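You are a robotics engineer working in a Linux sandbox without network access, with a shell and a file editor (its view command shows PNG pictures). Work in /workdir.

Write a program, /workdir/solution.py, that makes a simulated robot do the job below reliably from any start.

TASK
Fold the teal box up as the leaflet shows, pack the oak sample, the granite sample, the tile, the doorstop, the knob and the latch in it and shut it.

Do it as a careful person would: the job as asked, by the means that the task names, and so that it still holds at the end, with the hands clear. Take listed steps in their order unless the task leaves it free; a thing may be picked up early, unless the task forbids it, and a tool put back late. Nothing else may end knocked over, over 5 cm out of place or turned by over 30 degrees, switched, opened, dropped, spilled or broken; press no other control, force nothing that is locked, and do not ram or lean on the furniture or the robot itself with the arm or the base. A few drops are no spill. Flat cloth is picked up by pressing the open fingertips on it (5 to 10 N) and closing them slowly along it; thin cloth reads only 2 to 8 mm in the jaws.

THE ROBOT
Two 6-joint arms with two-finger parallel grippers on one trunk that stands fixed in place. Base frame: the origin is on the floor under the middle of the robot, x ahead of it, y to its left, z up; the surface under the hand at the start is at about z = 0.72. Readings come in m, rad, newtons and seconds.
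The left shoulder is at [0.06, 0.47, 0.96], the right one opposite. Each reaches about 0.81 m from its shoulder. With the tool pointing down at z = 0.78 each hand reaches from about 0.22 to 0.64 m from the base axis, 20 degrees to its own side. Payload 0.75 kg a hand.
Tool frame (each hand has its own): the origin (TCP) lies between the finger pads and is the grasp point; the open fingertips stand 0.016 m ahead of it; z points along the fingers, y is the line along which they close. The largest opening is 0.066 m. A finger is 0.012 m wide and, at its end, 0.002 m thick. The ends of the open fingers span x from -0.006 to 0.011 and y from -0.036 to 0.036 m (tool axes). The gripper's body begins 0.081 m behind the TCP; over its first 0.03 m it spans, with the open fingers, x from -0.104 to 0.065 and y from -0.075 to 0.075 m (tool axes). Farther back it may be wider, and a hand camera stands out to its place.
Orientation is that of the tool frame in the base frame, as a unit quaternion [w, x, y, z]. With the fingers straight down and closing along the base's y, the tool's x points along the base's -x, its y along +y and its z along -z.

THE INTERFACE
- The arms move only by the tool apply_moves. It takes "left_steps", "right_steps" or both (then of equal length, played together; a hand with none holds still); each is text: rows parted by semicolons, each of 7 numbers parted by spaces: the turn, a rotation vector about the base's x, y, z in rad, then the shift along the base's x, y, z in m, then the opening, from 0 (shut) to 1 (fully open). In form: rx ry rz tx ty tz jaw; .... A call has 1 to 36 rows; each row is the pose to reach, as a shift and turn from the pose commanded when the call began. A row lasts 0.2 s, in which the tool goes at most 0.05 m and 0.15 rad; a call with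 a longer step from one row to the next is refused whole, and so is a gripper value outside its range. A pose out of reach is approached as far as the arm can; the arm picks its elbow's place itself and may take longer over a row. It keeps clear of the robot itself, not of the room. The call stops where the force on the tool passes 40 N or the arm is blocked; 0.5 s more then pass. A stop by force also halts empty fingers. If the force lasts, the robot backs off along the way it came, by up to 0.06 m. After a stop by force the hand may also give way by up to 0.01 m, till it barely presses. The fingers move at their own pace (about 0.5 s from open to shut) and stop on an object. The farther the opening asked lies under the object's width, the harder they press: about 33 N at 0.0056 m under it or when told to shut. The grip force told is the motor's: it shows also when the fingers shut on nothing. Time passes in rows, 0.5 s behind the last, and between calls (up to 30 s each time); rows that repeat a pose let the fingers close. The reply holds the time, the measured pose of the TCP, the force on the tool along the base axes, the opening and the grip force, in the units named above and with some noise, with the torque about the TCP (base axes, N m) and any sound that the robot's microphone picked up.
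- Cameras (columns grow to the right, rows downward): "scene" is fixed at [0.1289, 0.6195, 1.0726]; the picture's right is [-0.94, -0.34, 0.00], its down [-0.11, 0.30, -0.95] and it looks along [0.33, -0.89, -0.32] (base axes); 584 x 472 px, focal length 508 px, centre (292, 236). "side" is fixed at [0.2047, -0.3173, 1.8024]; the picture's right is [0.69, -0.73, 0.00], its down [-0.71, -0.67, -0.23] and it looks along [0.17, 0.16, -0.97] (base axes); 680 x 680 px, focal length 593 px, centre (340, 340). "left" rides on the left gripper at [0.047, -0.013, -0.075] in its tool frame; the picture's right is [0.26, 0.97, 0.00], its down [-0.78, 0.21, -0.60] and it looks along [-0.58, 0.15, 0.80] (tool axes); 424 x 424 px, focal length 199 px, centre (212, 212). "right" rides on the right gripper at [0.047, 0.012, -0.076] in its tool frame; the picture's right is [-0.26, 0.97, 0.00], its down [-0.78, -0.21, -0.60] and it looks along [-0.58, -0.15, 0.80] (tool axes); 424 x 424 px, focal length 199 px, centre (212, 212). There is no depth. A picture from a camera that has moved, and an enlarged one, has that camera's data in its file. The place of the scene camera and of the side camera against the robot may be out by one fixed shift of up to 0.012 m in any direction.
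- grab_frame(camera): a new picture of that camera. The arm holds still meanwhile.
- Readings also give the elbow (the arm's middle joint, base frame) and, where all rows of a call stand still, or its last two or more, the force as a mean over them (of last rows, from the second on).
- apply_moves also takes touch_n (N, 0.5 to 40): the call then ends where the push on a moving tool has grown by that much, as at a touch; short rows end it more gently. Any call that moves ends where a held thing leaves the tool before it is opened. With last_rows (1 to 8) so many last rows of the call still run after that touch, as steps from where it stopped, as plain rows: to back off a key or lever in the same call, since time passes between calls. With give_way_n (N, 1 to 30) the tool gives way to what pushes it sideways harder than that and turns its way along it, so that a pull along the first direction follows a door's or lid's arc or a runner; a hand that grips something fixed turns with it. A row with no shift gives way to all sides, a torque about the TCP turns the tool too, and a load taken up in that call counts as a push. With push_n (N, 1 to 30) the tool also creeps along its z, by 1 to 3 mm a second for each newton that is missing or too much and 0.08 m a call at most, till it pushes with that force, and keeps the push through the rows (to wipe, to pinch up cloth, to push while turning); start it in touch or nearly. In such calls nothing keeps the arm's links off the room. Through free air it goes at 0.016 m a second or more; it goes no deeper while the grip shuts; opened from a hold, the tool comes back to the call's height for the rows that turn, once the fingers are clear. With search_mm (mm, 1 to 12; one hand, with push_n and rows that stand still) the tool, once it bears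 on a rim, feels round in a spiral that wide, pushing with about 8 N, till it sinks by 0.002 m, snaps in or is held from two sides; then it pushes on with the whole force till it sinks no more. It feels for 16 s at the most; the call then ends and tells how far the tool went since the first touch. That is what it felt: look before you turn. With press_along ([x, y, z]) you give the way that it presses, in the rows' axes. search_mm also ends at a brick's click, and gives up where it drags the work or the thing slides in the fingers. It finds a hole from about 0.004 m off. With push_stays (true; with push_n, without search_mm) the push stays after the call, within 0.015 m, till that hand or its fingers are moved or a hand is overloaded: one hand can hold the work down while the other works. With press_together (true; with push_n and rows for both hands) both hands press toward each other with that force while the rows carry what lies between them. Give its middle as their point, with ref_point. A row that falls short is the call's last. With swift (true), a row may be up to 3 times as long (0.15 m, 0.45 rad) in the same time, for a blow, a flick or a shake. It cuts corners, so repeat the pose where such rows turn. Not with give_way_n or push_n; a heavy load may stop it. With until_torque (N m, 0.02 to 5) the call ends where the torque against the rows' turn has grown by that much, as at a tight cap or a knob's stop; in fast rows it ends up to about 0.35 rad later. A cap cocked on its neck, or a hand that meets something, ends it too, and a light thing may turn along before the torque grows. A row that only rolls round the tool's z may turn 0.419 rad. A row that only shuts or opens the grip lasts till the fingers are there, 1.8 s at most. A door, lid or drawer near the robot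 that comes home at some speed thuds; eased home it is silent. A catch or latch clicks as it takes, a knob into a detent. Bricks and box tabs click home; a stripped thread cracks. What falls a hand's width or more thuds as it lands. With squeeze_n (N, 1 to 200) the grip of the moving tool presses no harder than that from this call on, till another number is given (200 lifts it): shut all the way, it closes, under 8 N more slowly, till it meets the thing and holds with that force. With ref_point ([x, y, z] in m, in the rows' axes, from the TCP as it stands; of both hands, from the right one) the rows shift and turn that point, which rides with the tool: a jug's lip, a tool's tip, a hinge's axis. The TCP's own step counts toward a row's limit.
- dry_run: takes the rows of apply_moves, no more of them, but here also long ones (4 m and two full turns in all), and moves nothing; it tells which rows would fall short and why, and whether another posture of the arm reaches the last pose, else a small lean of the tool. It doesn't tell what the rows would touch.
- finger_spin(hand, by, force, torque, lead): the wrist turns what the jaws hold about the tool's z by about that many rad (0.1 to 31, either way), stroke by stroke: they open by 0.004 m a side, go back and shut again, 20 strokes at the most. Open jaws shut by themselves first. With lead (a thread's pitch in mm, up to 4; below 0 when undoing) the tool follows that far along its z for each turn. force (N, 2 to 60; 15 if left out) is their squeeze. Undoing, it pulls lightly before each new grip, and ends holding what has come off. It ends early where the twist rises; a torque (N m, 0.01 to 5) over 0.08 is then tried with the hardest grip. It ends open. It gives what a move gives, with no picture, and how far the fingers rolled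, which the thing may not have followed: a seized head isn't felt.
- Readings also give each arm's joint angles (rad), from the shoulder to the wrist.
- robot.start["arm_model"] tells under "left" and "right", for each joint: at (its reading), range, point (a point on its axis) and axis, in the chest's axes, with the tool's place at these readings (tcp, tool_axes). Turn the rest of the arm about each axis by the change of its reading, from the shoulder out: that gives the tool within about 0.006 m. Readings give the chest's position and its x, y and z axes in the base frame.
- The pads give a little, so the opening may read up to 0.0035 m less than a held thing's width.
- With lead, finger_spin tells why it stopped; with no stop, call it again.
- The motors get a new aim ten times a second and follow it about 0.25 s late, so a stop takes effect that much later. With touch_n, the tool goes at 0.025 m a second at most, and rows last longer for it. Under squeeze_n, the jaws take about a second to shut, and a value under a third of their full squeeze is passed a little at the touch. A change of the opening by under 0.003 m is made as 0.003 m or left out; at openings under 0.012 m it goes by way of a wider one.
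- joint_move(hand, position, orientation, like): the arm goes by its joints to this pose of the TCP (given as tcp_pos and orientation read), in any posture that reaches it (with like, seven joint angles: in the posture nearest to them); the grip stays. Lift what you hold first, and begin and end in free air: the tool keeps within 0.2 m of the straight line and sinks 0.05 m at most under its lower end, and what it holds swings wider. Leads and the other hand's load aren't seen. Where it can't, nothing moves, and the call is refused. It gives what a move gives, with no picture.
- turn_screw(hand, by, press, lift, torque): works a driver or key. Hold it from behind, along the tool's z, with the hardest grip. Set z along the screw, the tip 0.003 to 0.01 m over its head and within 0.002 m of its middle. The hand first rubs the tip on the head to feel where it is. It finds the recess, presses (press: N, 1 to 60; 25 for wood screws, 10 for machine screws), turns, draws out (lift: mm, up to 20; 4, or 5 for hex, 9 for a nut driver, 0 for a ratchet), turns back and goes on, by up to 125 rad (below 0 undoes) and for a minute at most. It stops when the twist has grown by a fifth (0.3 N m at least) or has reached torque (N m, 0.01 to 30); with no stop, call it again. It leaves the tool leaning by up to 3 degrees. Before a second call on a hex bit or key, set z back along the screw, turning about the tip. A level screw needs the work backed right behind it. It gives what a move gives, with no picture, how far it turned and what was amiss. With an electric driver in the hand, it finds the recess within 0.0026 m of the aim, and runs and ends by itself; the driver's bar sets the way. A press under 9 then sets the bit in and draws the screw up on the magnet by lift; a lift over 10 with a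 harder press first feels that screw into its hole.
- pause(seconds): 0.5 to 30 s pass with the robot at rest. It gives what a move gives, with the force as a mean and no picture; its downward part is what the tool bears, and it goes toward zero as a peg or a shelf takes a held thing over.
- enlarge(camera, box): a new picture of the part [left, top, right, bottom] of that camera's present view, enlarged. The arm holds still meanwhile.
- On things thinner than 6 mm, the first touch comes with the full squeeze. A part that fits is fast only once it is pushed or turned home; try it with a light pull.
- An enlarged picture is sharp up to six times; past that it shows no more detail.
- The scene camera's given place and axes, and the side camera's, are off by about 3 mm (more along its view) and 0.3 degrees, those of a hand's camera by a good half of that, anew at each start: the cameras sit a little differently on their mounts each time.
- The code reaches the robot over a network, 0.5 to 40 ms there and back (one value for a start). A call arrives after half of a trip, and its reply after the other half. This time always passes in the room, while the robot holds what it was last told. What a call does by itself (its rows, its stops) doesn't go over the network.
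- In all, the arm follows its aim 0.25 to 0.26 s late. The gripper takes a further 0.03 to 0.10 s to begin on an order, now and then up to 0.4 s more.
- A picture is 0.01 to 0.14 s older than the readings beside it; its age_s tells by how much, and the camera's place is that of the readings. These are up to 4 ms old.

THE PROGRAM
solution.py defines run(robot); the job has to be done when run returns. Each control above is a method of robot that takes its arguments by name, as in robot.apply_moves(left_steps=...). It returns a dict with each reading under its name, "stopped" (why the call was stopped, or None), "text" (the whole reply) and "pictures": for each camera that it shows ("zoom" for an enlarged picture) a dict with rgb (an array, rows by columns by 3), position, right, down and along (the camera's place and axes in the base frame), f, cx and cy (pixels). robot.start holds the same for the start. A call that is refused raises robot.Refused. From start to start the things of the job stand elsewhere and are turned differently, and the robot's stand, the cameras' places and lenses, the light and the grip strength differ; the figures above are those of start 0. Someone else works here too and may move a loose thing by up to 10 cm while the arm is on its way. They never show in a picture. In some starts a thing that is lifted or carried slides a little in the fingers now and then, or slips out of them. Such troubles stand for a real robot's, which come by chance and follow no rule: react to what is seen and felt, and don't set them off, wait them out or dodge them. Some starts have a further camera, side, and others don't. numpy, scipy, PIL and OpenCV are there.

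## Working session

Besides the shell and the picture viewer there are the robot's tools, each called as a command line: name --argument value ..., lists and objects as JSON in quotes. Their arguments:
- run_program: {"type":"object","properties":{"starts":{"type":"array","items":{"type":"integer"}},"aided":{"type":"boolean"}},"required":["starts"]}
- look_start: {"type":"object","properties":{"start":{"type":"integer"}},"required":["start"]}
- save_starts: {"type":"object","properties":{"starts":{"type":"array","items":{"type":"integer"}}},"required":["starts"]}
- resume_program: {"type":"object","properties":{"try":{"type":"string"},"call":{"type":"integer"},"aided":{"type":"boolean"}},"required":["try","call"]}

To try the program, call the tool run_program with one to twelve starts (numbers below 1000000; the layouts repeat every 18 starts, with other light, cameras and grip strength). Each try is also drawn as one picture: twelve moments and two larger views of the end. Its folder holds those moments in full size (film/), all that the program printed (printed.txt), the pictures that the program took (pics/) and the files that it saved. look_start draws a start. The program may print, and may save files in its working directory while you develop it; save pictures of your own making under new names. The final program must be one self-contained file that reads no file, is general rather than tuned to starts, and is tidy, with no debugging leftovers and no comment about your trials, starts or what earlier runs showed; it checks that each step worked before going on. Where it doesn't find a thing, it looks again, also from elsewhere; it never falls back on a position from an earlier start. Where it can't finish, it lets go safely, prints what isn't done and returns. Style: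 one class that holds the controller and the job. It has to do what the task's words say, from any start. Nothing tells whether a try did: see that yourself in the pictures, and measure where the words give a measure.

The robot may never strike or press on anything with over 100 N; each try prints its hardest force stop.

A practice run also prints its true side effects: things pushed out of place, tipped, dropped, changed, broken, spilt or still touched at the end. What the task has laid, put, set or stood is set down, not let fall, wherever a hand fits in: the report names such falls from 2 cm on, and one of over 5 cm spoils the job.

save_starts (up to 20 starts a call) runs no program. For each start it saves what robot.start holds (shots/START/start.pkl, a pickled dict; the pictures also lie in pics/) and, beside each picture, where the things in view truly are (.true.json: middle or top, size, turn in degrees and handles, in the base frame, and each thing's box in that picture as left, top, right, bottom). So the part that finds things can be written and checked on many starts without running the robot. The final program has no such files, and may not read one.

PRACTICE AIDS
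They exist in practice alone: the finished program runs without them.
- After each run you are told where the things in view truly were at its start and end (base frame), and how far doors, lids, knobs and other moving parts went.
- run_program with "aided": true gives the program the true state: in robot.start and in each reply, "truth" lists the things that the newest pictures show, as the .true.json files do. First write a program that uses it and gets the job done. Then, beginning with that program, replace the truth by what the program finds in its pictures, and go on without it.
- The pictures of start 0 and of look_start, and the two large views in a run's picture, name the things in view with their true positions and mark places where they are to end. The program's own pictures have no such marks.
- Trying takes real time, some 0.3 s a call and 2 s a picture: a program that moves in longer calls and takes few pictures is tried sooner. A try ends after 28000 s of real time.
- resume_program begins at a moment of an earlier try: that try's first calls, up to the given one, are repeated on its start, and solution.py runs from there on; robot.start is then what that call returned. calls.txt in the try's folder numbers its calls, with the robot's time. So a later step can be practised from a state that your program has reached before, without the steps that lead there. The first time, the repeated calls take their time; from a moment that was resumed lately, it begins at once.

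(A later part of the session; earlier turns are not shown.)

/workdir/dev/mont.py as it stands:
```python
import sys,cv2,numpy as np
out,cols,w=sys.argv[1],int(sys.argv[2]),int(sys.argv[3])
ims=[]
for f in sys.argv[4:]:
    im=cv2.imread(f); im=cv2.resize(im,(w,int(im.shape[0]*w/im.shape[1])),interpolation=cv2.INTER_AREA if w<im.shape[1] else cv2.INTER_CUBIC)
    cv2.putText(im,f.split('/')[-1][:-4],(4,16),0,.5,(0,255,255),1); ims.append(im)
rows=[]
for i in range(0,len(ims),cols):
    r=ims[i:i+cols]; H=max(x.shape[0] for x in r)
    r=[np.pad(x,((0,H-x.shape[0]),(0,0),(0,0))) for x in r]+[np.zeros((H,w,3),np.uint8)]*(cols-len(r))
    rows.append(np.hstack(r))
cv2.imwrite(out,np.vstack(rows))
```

run_program --starts '[6,24]' --aided true

```text
start 6: the program ran to its end; ended at 63 s after 45 calls; force stops 0; side effects: none; picture: runs/005_start6/film.png
truly, at the start (base frame, m): teal box middle [0.447, -0.156, 0.721], turned -170.0 degrees; oak sample middle [0.268, 0.173, 0.729], turned -67.0 degrees; teal box inside top [0.447, -0.158, 0.723], turned -170.0 degrees; granite sample middle [0.565, 0.218, 0.729], turned -100.0 degrees; tile middle [0.437, 0.289, 0.729], turned 39.0 degrees; doorstop middle [0.36, 0.123, 0.731], turned -65.0 degrees; knob middle [0.588, 0.107, 0.731], turned -72.0 degrees; latch middle [0.464, 0.148, 0.73], turned 172.0 degrees; teal box right front ear middle [0.306, -0.051, 0.721], turned to -0.0 degrees (shut 90.0, open 0.0); teal box right side middle [0.327, -0.177, 0.721], turned to 0.0 degrees (shut 90.0, open 0.0); teal box front wall middle [0.425, -0.032, 0.721], turned to -0.0 degrees (shut 90.0, open 0.0); teal box wall top middle [0.421, -0.004, 0.721], turned to -0.0 degrees (shut 90.0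, open 0.0); teal box inner wall middle [0.416, 0.023, 0.721], turned to 0.0 degrees (shut 90.0, open 0.0); teal box right back ear middle [0.349, -0.301, 0.721], turned to 0.0 degrees (shut 90.0, open 0.0); teal box back wall middle [0.468, -0.281, 0.721], turned to -0.0 degrees (shut 90.0, open 0.0); teal box left front ear middle [0.544, -0.01, 0.721], turned to -0.0 degrees (shut 90.0, open 0.0)
truly, at the end (base frame, m): teal box middle [0.447, -0.156, 0.721], turned -170.0 degrees; oak sample middle [0.268, 0.173, 0.729], turned -67.0 degrees; teal box inside top [0.447, -0.158, 0.723], turned -170.0 degrees; granite sample middle [0.565, 0.218, 0.729], turned -100.0 degrees; tile middle [0.437, 0.289, 0.729], turned 39.0 degrees; doorstop middle [0.36, 0.123, 0.731], turned -65.0 degrees; knob middle [0.588, 0.107, 0.731], turned -72.0 degrees; latch middle [0.464, 0.148, 0.73], turned 172.0 degrees; teal box wall top middle [0.421, -0.004, 0.721], turned to -0.0 degrees (shut 90.0, open 0.0); teal box inner wall middle [0.416, 0.023, 0.721], turned to 0.0 degrees (shut 90.0, open 0.0); teal box front wall middle [0.425, -0.032, 0.721], turned to -0.0 degrees (shut 90.0, open 0.0); teal box right front ear middle [0.306, -0.051, 0.721], turned to -0.0 degrees (shut 90.0, open 0.0); teal box left front ear middle [0.544, -0.01, 0.721], turned to -0.0 degrees (shut 90.0, open 0.0); teal box right side middle [0.327, -0.177, 0.721], turned to 0.0 degrees (shut 90.0, open 0.0); teal box left side middle [0.566, -0.136, 0.721], turned to 0.0 degrees (shut 90.0, open 0.0); teal box back wall middle [0.468, -0.281, 0.721], turned to -0.0 degrees (shut 90.0, open 0.0)
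truly, parts that move: teal box right front ear turns from 90 (shut) to 0 (open) degrees: -0 at the start, -0 to -0 on the way, -0 at the end; teal box right side turns from 90 (shut) to 0 (open) degrees: 0 at the start, 0 to 0 on the way, 0 at the end; teal box front wall turns from 90 (shut) to 0 (open) degrees: -0 at the start, -0 to -0 on the way, -0 at the end; teal box wall top turns from 90 (shut) to 0 (open) degrees: -0 at the start, -0 to -0 on the way, -0 at the end; teal box inner wall turns from 90 (shut) to 0 (open) degrees: 0 at the start, 0 to 0 on the way, 0 at the end; teal box right back ear turns from 90 (shut) to 0 (open) degrees: 0 at the start, 0 to 0 on the way, 0 at the end; teal box back wall turns from 90 (shut) to 0 (open) degrees: -0 at the start, -0 to -0 on the way, -0 at the end; teal box left front ear turns from 90 (shut) to 0 (open) degrees: -0 at the start, -0 to -0 on the way, -0 at the end
=[-0.8 -5.6 -2.5] er=[-0.2  0.8 -0.1] F=[3.8, 3.1, -3.5] w=0.0659
[(-0.11, 0, 0.06, 90, 0, 0)] t=9.8 r: p=[ 0.336  -0.1792  0.781 ] e=[-2.7 -4.1  1. ] er=[-0.4  1.8 -0.3] F=[-0.2, -0.1, 0.0] w=0.0659
[(-0.11, 0, 0.06, 90, 0, -30)] t=11.5 r: p=[ 0.3383 -0.1797  0.7785] e=[-0.4 -4.6 -1.5] er=[-0.7  2.1  0.4] F=[2.2, 4.3, -3.1] w=0.0659
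[(-0.11, 0, 0.06, 90, 0, 30)] t=14.0 r: p=[ 0.335  -0.1778  0.7834] e=[-3.7 -2.7  3.4] er=[-0.2  1.4 -0.4] F=[-3.0, -3.8, 0.8] w=0.0659
[(-0.11, 0, 0.06, -90, 0, 0)] t=20.2 r: p=[ 0.3357 -0.1797  0.783 ] e=[-3.  -4.6  3. ] er=[-1.3 -0.3 -0.4] F=[-3.2, -2.6, -0.6] w=0.0659
[(0.11, 0, 0.06, -90, 0, 0)] t=22.5 r: p=[ 0.5528 -0.1384  0.7822] e=[-2.5 -1.5  2.2] er=[-1.2 -0.3 -0.2] F=[-9.7, -5.7, 1.3] w=0.0659
[(0.11, 0, 0.06, 90, 0, 0)] t=28.7 r: p=[ 0.5516 -0.1373  0.7795] e=[-3.7 -0.4 -0.5] er=[-0.1  2.2 -0. ] F=[-9.3, -5.0, 0.3] w=0.0659
[(0.11, 0, 0.06, 90, 0, -30)] t=30.4 r: p=[ 0.5498 -0.1417  0.7645] e=[ -5.5  -4.8 -15.5] er=[-1.   3.3  0.3] F=[7.6, 5.9, -3.7] w=0.0659
[(0, 0.12, 0.06, 0, 0, 0)] t=34.0 r: p=[ 0.4239 -0.0422  0.7795] e=[-2.3 -4.4 -0.5] er=[ 0.2 -0.1  0.2] F=[-2.7, -2.6, 1.7] w=0.0659
[(0, 0.12, 0.06, 0, 30, 0)] t=35.8 r: p=[ 0.42   -0.0423  0.7664] e=[ -6.2  -4.5 -13.6] er=[-0.8  1.3 -0.1] F=[5.7, 5.3, -3.3] w=0.0659
[(0, 0.12, 0.06, 0, -20, 0)] t=38.0 r: p=[ 0.4233 -0.0404  0.7804] e=[-2.9 -2.6  0.4] er=[3.5 0.9 0.1] F=[-6.3, -7.7, 0.8] w=0.0659
[(0, -0.2, 0.08, 0, 0, 0)] t=41.0 r: p=[ 0.4771 -0.355   0.7945] e=[-4.6 -2.  -5.5] er=[ 3.5  1.7 -0.4] F=[6.1, 0.8, -2.6] w=0.0659
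[(0, -0.2, 0.08, 90, 0, 0)] t=44.6 r: p=[ 0.4769 -0.3554  0.8031] e=[-4.8 -2.4  3.1] er=[ 0.1  5.1 -0.6] F=[-4.8, -1.9, 1.2] w=0.0659
[(-0.05, 0.25, 0.2, 0, 0, 0)] t=50.4 l: p=[0.3532 0.0839 0.9203] e=[-1.1  2.4  0.3] er=[ 0.6 -0.3 -0.2] F=[-4.6, 4.5, -0.4] w=0.0659
[(-0.05, 0.15, 0.15, -50, -20, 0)] t=52.8 l: p=[ 0.3689 -0.0127  0.867 ] e=[-2.8  4.3 -3. ] er=[0.5 0.3 0.1] F=[-3.9, 5.7, 0.6] w=0.0659
[(-0.05, 0.1, 0.08, -50, -35, 0)] t=54.1 l: p=[ 0.3794 -0.0617  0.7991] e=[-1.   4.5 -0.9] er=[0.3 0.2 0. ] F=[-2.1, 3.4, 1.7] w=0.0659
[(0, 0.05, 0.08, -90, -45, 0)] t=56.1 l: p=[ 0.4341 -0.1043  0.7947] e=[-4.2  2.5 -5.3] er=[ 0.1  1.  -0.5] F=[-5.0, 5.9, 2.0] w=0.0659
[(0, 0.05, 0.08, 0, -45, 0)] t=59.8 l: p=[ 0.4368 -0.102   0.7891] e=[ -1.5   4.8 -10.9] er=[1.  0.3 0.8] F=[1.8, -1.1, -0.7] w=0.0659
[(0, 0.15, 0.08, -90, -45, 0)] t=63.3 l: p=[ 0.4152 -0.0057  0.7859] e=[ -5.8   2.6 -14.1] er=[ 0.6  1.7 -0.4] F=[3.5, -4.7, -3.7] w=0.0659

start 24: the program ran to its end; ended at 62 s after 45 calls; force stops 0; side effects: none; picture: runs/005_start24/film.png
truly, at the start (base frame, m): teal box middle [0.447, -0.156, 0.721], turned -170.0 degrees; oak sample middle [0.268, 0.173, 0.729], turned -67.0 degrees; teal box inside top [0.447, -0.158, 0.723], turned -170.0 degrees; granite sample middle [0.565, 0.218, 0.729], turned -100.0 degrees; tile middle [0.437, 0.289, 0.729], turned 39.0 degrees; doorstop middle [0.36, 0.123, 0.731], turned -65.0 degrees; knob middle [0.588, 0.107, 0.731], turned -72.0 degrees; latch middle [0.464, 0.148, 0.73], turned 172.0 degrees; teal box front wall middle [0.425, -0.032, 0.721], turned to -0.0 degrees (shut 90.0, open 0.0); teal box wall top middle [0.421, -0.004, 0.721], turned to -0.0 degrees (shut 90.0, open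 0.0); teal box right front ear middle [0.306, -0.051, 0.721], turned to -0.0 degrees (shut 90.0, open 0.0); teal box right side middle [0.327, -0.177, 0.721], turned to 0.0 degrees (shut 90.0, open 0.0); teal box inner wall middle [0.416, 0.023, 0.721], turned to 0.0 degrees (shut 90.0, open 0.0); teal box left front ear middle [0.544, -0.01, 0.721], turned to -0.0 degrees (shut 90.0, open 0.0); teal box left side middle [0.566, -0.136, 0.721], turned to 0.0 degrees (shut 90.0, open 0.0); teal box back wall middle [0.468, -0.281, 0.721], turned to -0.0 degrees (shut 90.0, open 0.0)
truly, at the end (base frame, m): teal box middle [0.447, -0.156, 0.721], turned -170.0 degrees; oak sample middle [0.268, 0.173, 0.729], turned -67.0 degrees; teal box inside top [0.447, -0.158, 0.723], turned -170.0 degrees; granite sample middle [0.565, 0.218, 0.729], turned -100.0 degrees; tile middle [0.437, 0.289, 0.729], turned 39.0 degrees; doorstop middle [0.36, 0.123, 0.731], turned -65.0 degrees; knob middle [0.588, 0.107, 0.731], turned -72.0 degrees; latch middle [0.464, 0.148, 0.73], turned 172.0 degrees; teal box wall top middle [0.421, -0.004, 0.721], turned to -0.0 degrees (shut 90.0, open 0.0); teal box inner wall middle [0.416, 0.023, 0.721], turned to 0.0 degrees (shut 90.0, open 0.0); teal box front wall middle [0.425, -0.032, 0.721], turned to -0.0 degrees (shut 90.0, open 0.0); teal box right front ear middle [0.306, -0.051, 0.721], turned to -0.0 degrees (shut 90.0, open 0.0); teal box left front ear middle [0.544, -0.01, 0.721], turned to -0.0 degrees (shut 90.0, open 0.0); teal box right side middle [0.327, -0.177, 0.721], turned to 0.0 degrees (shut 90.0, open 0.0); teal box left side middle [0.566, -0.136, 0.721], turned to 0.0 degrees (shut 90.0, open 0.0); teal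 box back wall middle [0.468, -0.281, 0.721], turned to -0.0 degrees (shut 90.0, open 0.0)
truly, parts that move: teal box front wall turns from 90 (shut) to 0 (open) degrees: -0 at the start, -0 to -0 on the way, -0 at the end; teal box wall top turns from 90 (shut) to 0 (open) degrees: -0 at the start, -0 to -0 on the way, -0 at the end; teal box right front ear turns from 90 (shut) to 0 (open) degrees: -0 at the start, -0 to -0 on the way, -0 at the end; teal box right side turns from 90 (shut) to 0 (open) degrees: 0 at the start, 0 to 0 on the way, 0 at the end; teal box inner wall turns from 90 (shut) to 0 (open) degrees: 0 at the start, 0 to 0 on the way, 0 at the end; teal box left front ear turns from 90 (shut) to 0 (open) degrees: -0 at the start, -0 to -0 on the way, -0 at the end; teal box left side turns from 90 (shut) to 0 (open) degrees: 0 at the start, 0 to 0 on the way, 0 at the end; teal box back wall turns from 90 (shut) to 0 (open) degrees: -0 at the start, -0 to -0 on the way, -0 at the end
5 -3.5 -1.7] er=[-0.2  0.6  0.1] F=[3.4, 4.1, -3.4] w=0.0659
[(-0.11, 0, 0.06, 90, 0, 0)] t=9.4 r: p=[ 0.3348 -0.1781  0.782 ] e=[-3.9 -3.   2. ] er=[-0.4  2.2 -0.2] F=[-0.6, -1.5, -0.4] w=0.0659
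[(-0.11, 0, 0.06, 90, 0, -30)] t=11.2 r: p=[ 0.3382 -0.1785  0.7798] e=[-0.5 -3.4 -0.2] er=[-0.6  1.9  0.1] F=[3.1, 3.6, -3.2] w=0.0659
[(-0.11, 0, 0.06, 90, 0, 30)] t=13.8 r: p=[ 0.336  -0.177   0.7861] e=[-2.7 -1.9  6.1] er=[-0.4  1.3 -0.6] F=[-4.4, -4.3, 1.6] w=0.0659
[(-0.11, 0, 0.06, -90, 0, 0)] t=19.9 r: p=[ 0.3376 -0.1786  0.7855] e=[-1.1 -3.5  5.5] er=[-1.1 -0.4 -0.2] F=[-3.0, -3.1, 0.7] w=0.0659
[(0.11, 0, 0.06, -90, 0, 0)] t=22.3 r: p=[ 0.5529 -0.1397  0.7808] e=[-2.4 -2.8  0.8] er=[-1.4 -0.2 -0.3] F=[-9.2, -6.3, 1.6] w=0.0659
[(0.11, 0, 0.06, 90, 0, 0)] t=28.5 r: p=[ 0.5522 -0.1359  0.7811] e=[-3.1  1.   1.1] er=[ 0.1  2.  -0.1] F=[-8.5, -4.6, 0.3] w=0.0659
[(0.11, 0, 0.06, 90, 0, -30)] t=30.2 r: p=[ 0.5503 -0.1412  0.7661] e=[ -5.   -4.3 -13.9] er=[-0.8  3.3  0.2] F=[6.7, 5.1, -3.9] w=0.0659
[(0, 0.12, 0.06, 0, 0, 0)] t=33.8 r: p=[ 0.4262 -0.041   0.7822] e=[ 0.  -3.2  2.2] er=[ 0.1  0.  -0. ] F=[-6.3, -7.4, 1.2] w=0.0659
[(0, 0.12, 0.06, 0, 30, 0)] t=35.6 r: p=[ 0.4217 -0.0422  0.7682] e=[ -4.5  -4.4 -11.8] er=[-0.7  1.3 -0.5] F=[5.1, 5.0, -3.3] w=0.0659
[(0, 0.12, 0.06, 0, -20, 0)] t=37.7 r: p=[ 0.4239 -0.0393  0.7823] e=[-2.3 -1.5  2.3] er=[3.7 0.7 0.2] F=[-6.2, -7.6, 1.3] w=0.0659
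[(0, -0.2, 0.08, 0, 0, 0)] t=40.7 r: p=[ 0.4772 -0.3526  0.7947] e=[-4.5  0.4 -5.3] er=[ 3.5  1.6 -0.5] F=[5.3, 0.6, -2.3] w=0.0659
[(0, -0.2, 0.08, 90, 0, 0)] t=44.3 r: p=[ 0.4775 -0.3543  0.8047] e=[-4.2 -1.3  4.7] er=[-0.2  5.1 -0.6] F=[-2.8, -1.7, 0.5] w=0.0659
[(-0.05, 0.25, 0.2, 0, 0, 0)] t=49.6 l: p=[0.3521 0.0853 0.9204] e=[-2.2  3.8  0.4] er=[ 0.6 -0.1 -0.1] F=[-3.8, 5.0, 0.5] w=0.0659
[(-0.05, 0.15, 0.15, -50, -20, 0)] t=51.9 l: p=[ 0.3688 -0.0136  0.8688] e=[-2.9  3.4 -1.2] er=[ 0.2  0.5 -0.1] F=[-3.4, 5.6, 0.4] w=0.0659
[(-0.05, 0.1, 0.08, -50, -35, 0)] t=53.3 l: p=[ 0.3789 -0.0653  0.8024] e=[-1.5  0.9  2.4] er=[-0.5  0.4 -0.4] F=[0.6, -1.7, 1.1] w=0.0659
[(0, 0.05, 0.08, -90, -45, 0)] t=55.3 l: p=[ 0.4342 -0.1036  0.795 ] e=[-4.1  3.2 -5. ] er=[ 0.5  0.9 -0.4] F=[-4.1, 7.0, 2.9] w=0.0659
[(0, 0.05, 0.08, 0, -45, 0)] t=58.8 l: p=[ 0.4374 -0.1022  0.7894] e=[ -0.9   4.6 -10.6] er=[0.7 0.5 0.6] F=[3.7, -2.2, -0.6] w=0.0659
[(0, 0.15, 0.08, -90, -45, 0)] t=62.4 l: p=[ 0.4157 -0.006   0.7865] e=[ -5.3   2.3 -13.5] er=[ 0.6  1.7 -0.7] F=[4.4, -5.1, -4.1] w=0.0659
```

```bash
cd /workdir; cat > /tmp/a.py <<'EOF'
import json,glob,pickle,numpy as np,collections
D=collections.defaultdict(list); L=[]
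for s in range(36):
    T={}
    for f in glob.glob(f'shots/{s}/pics/*.true.json'):
        for t in json.load(open(f))['things']: T[t['name']]=t
    b=T['teal box']; c=np.array(b['centre']); 
    fw=T['teal box front wall']; d=np.array(fw['centre'])-c; 
    a=np.radians(b['yaw']-180); R=np.array([[np.cos(a),np.sin(a),0],[-np.sin(a),np.cos(a),0],[0,0,1]])
    for k,t in T.items():
        if 'pivot' in t:
            D[k+' piv'].append(R@(t['pivot']-c)); D[k+' c'].append(R@(t['centre']-c))
            if 'handles' in t: D[k+' h'].append(R@(t['handles'][0]-c))
    if s<18: print(s,c[:2],round(b['yaw']-180)%360,[ (k[:4],np.round(R@(t['centre']-c),2)[:2].tolist()) for k,t in T.items() if 'teal' not in k])
for k in sorted(D): print(k,len(D[k]),np.round(np.mean(D[k],0)*1000,1))
EOF
python3 /tmp/a.py; cd runs/005_start6/pics; python3 ../../../dev/mont.py /workdir/v/a.png 6 260 0[0-9][1-9]_right.png 0[1-9]0_right.png 0[3-9]?_left.png
```

```text
0 [ 0.379 -0.295] 348 [('oak ', [-0.11, 0.4]), ('gran', [-0.02, 0.44]), ('tile', [0.03, 0.31]), ('door', [-0.11, 0.23]), ('knob', [0.12, 0.28]), ('latc', [0.15, 0.45])]
1 [ 0.466 -0.304] 343 [('oak ', [-0.21, 0.17]), ('gran', [-0.02, 0.39]), ('tile', [-0.16, 0.35]), ('door', [-0.11, 0.23]), ('knob', [-0.31, 0.29]), ('latc', [-0.03, 0.28])]
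2 [ 0.329 -0.356] 322 [('oak ', [-0.16, 0.35]), ('gran', [-0.33, 0.36]), ('tile', [-0.05, 0.35]), ('door', [-0.3, 0.27]), ('knob', [-0.22, 0.42]), ('latc', [-0.19, 0.22])]
3 [ 0.367 -0.092] 22 [('oak ', [0.06, 0.39]), ('gran', [0.25, 0.42]), ('tile', [0.31, 0.17]), ('door', [0.16, 0.45]), ('knob', [0.08, 0.29]), ('latc', [0.18, 0.31])]
4 [ 0.335 -0.306] 340 [('oak ', [0.05, 0.31]), ('gran', [-0.21, 0.3]), ('tile', [-0.08, 0.5]), ('door', [0.14, 0.34]), ('knob', [-0.06, 0.41]), ('latc', [-0.08, 0.28]), ('samp', [0.3, 0.06])]
5 [ 0.34  -0.156] 13 [('oak ', [0.12, 0.36]), ('gran', [0.34, 0.26]), ('tile', [0.22, 0.34]), ('door', [0.27, 0.17]), ('knob', [0.06, 0.43]), ('latc', [0.14, 0.25])]
6 [ 0.447 -0.156] 10 [('oak ', [-0.12, 0.36]), ('gran', [0.18, 0.35]), ('tile', [0.07, 0.44]), ('door', [-0.04, 0.29]), ('knob', [0.18, 0.23]), ('latc', [0.07, 0.3])]
7 [ 0.371 -0.232] 23 [('oak ', [0.15, 0.29]), ('gran', [0.29, 0.33]), ('tile', [0.24, 0.17]), ('door', [0.02, 0.28]), ('knob', [0.28, 0.08]), ('latc', [0.07, 0.38])]
8 [ 0.367 -0.185] 333 [('oak ', [-0.27, 0.31]), ('gran', [-0.2, 0.22]), ('tile', [-0.1, 0.32]), ('door', [-0.09, 0.43]), ('knob', [-0.17, 0.42]), ('latc', [0.05, 0.3])]
9 [ 0.384 -0.353] 29 [('oak ', [0.11, 0.38]), ('gran', [0.32, 0.14]), ('tile', [0.38, 0.36]), ('door', [0.21, 0.27]), ('knob', [0.16, 0.48]), ('latc', [0.37, 0.24])]
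10 [ 0.432 -0.242] 337 [('oak ', [-0.11, 0.25]), ('gran', [-0.12, 0.36]), ('tile', [-0.04, 0.52]), ('door', [-0.24, 0.27]), ('knob', [-0.25, 0.47]), ('latc', [0.06, 0.39])]
11 [ 0.365 -0.251] 331 [('oak ', [-0.14, 0.3]), ('gran', [0.08, 0.29]), ('tile', [-0.17, 0.41]), ('door', [-0.2, 0.19]), ('knob', [-0.05, 0.44]), ('latc', [-0.25, 0.26])]
12 [ 0.439 -0.276] 351 [('oak ', [0.04, 0.27]), ('gran', [-0.11, 0.35]), ('tile', [0.08, 0.43]), ('door', [-0.21, 0.27]), ('knob', [-0.12, 0.52]), ('latc', [-0.21, 0.42])]
13 [ 0.326 -0.14 ] 353 [('oak ', [-0.06, 0.38]), ('gran', [0.05, 0.31]), ('tile', [0.19, 0.42]), ('door', [-0.02, 0.24]), ('knob', [0.27, 0.35]), ('latc', [0.14, 0.34])]
14 [ 0.434 -0.181] 345 [('oak ', [-0.14, 0.43]), ('gran', [-0.12, 0.27]), ('tile', [0.12, 0.43]), ('door', [-0.24, 0.2]), ('knob', [-0.11, 0.36]), ('latc', [-0.26, 0.36])]
15 [ 0.31  -0.242] 359 [('oak ', [-0.11, 0.41]), ('gran', [0.14, 0.32]), ('tile', [0.13, 0.22]), ('door', [-0.08, 0.25]), ('knob', [0.25, 0.25]), ('latc', [0.19, 0.04])]
16 [ 0.396 -0.306] 7 [('oak ', [0.12, 0.54]), ('gran', [0.18, 0.31]), ('tile', [0.25, 0.39]), ('door', [-0.07, 0.47]), ('knob', [0.08, 0.31]), ('latc', [0.11, 0.4])]
17 [ 0.519 -0.284] 358 [('oak ', [-0.11, 0.25]), ('gran', [-0.11, 0.44]), ('tile', [0.05, 0.51]), ('door', [-0.11, 0.33]), ('knob', [0.11, 0.41]), ('latc', [-0.0, 0.42])]
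teal box back wall c 29 [   0.  -126.3    0. ]
teal box back wall piv 29 [   0.  -101.4    0. ]
teal box front wall c 36 [ -0.  126.2   0. ]
teal box front wall piv 36 [ -0.  101.7   0. ]
teal box inner wall c 36 [ -0.2 181.5   0. ]
teal box inner wall h 36 [ -0.  197.6   0. ]
teal box inner wall piv 36 [-1.000e-01  1.574e+02  0.000e+00]
teal box left back ear c 3 [ 120.6 -125.8    0. ]
teal box left back ear h 3 [ 110.2 -147.2    0. ]
teal box left back ear piv 3 [121.  -98.7   0. ]
teal box left front ear c 31 [1.208e+02 1.275e+02 1.000e-01]
teal box left front ear h 31 [1.110e+02 1.502e+02 1.000e-01]
teal box left front ear piv 31 [121.6  98.2   0. ]
teal box left lid wing c 1 [ 109.4 -251.1    0. ]
teal box left lid wing h 1 [ 123.6 -261.9    0. ]
teal box left lid wing piv 1 [  90.3 -247.5    0. ]
teal box left side c 32 [121.1   0.    0. ]
teal box left side piv 32 [96.3 -0.1  0. ]
teal box right back ear c 15 [-1.214e+02 -1.254e+02  1.000e-01]
teal box right back ear h 15 [-1.175e+02 -1.463e+02  1.000e-01]
teal box right back ear piv 15 [-122.1  -97.9    0. ]
teal box right front ear c 33 [-121.2  127.4    0. ]
teal box right front ear h 33 [-116.9  150.2    0. ]
teal box right front ear piv 33 [-121.9   98.2    0. ]
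teal box right side c 35 [-121.2   -0.     0. ]
teal box right side piv 35 [-96.7  -0.    0. ]
teal box wall top c 36 [ -0.2 154.2   0. ]
teal box wall top piv 36 [ -0.  150.6   0. ][ WARN:0@0.213] global loadsave.cpp:275 findDecoder imread_('0[1-9]0_right.png'): can't open/read file: check file path/integrity
Traceback (most recent call last):
  File "/workdir/runs/005_start6/pics/../../../dev/mont.py", line 5, in <module>
    im=cv2.imread(f); im=cv2.resize(im,(w,int(im.shape[0]*w/im.shape[1])),interpolation=cv2.INTER_AREA if w<im.shape[1] else cv2.INTER_CUBIC)
                                              ^^^^^^^^
AttributeError: 'NoneType' object has no attribute 'shape'
```

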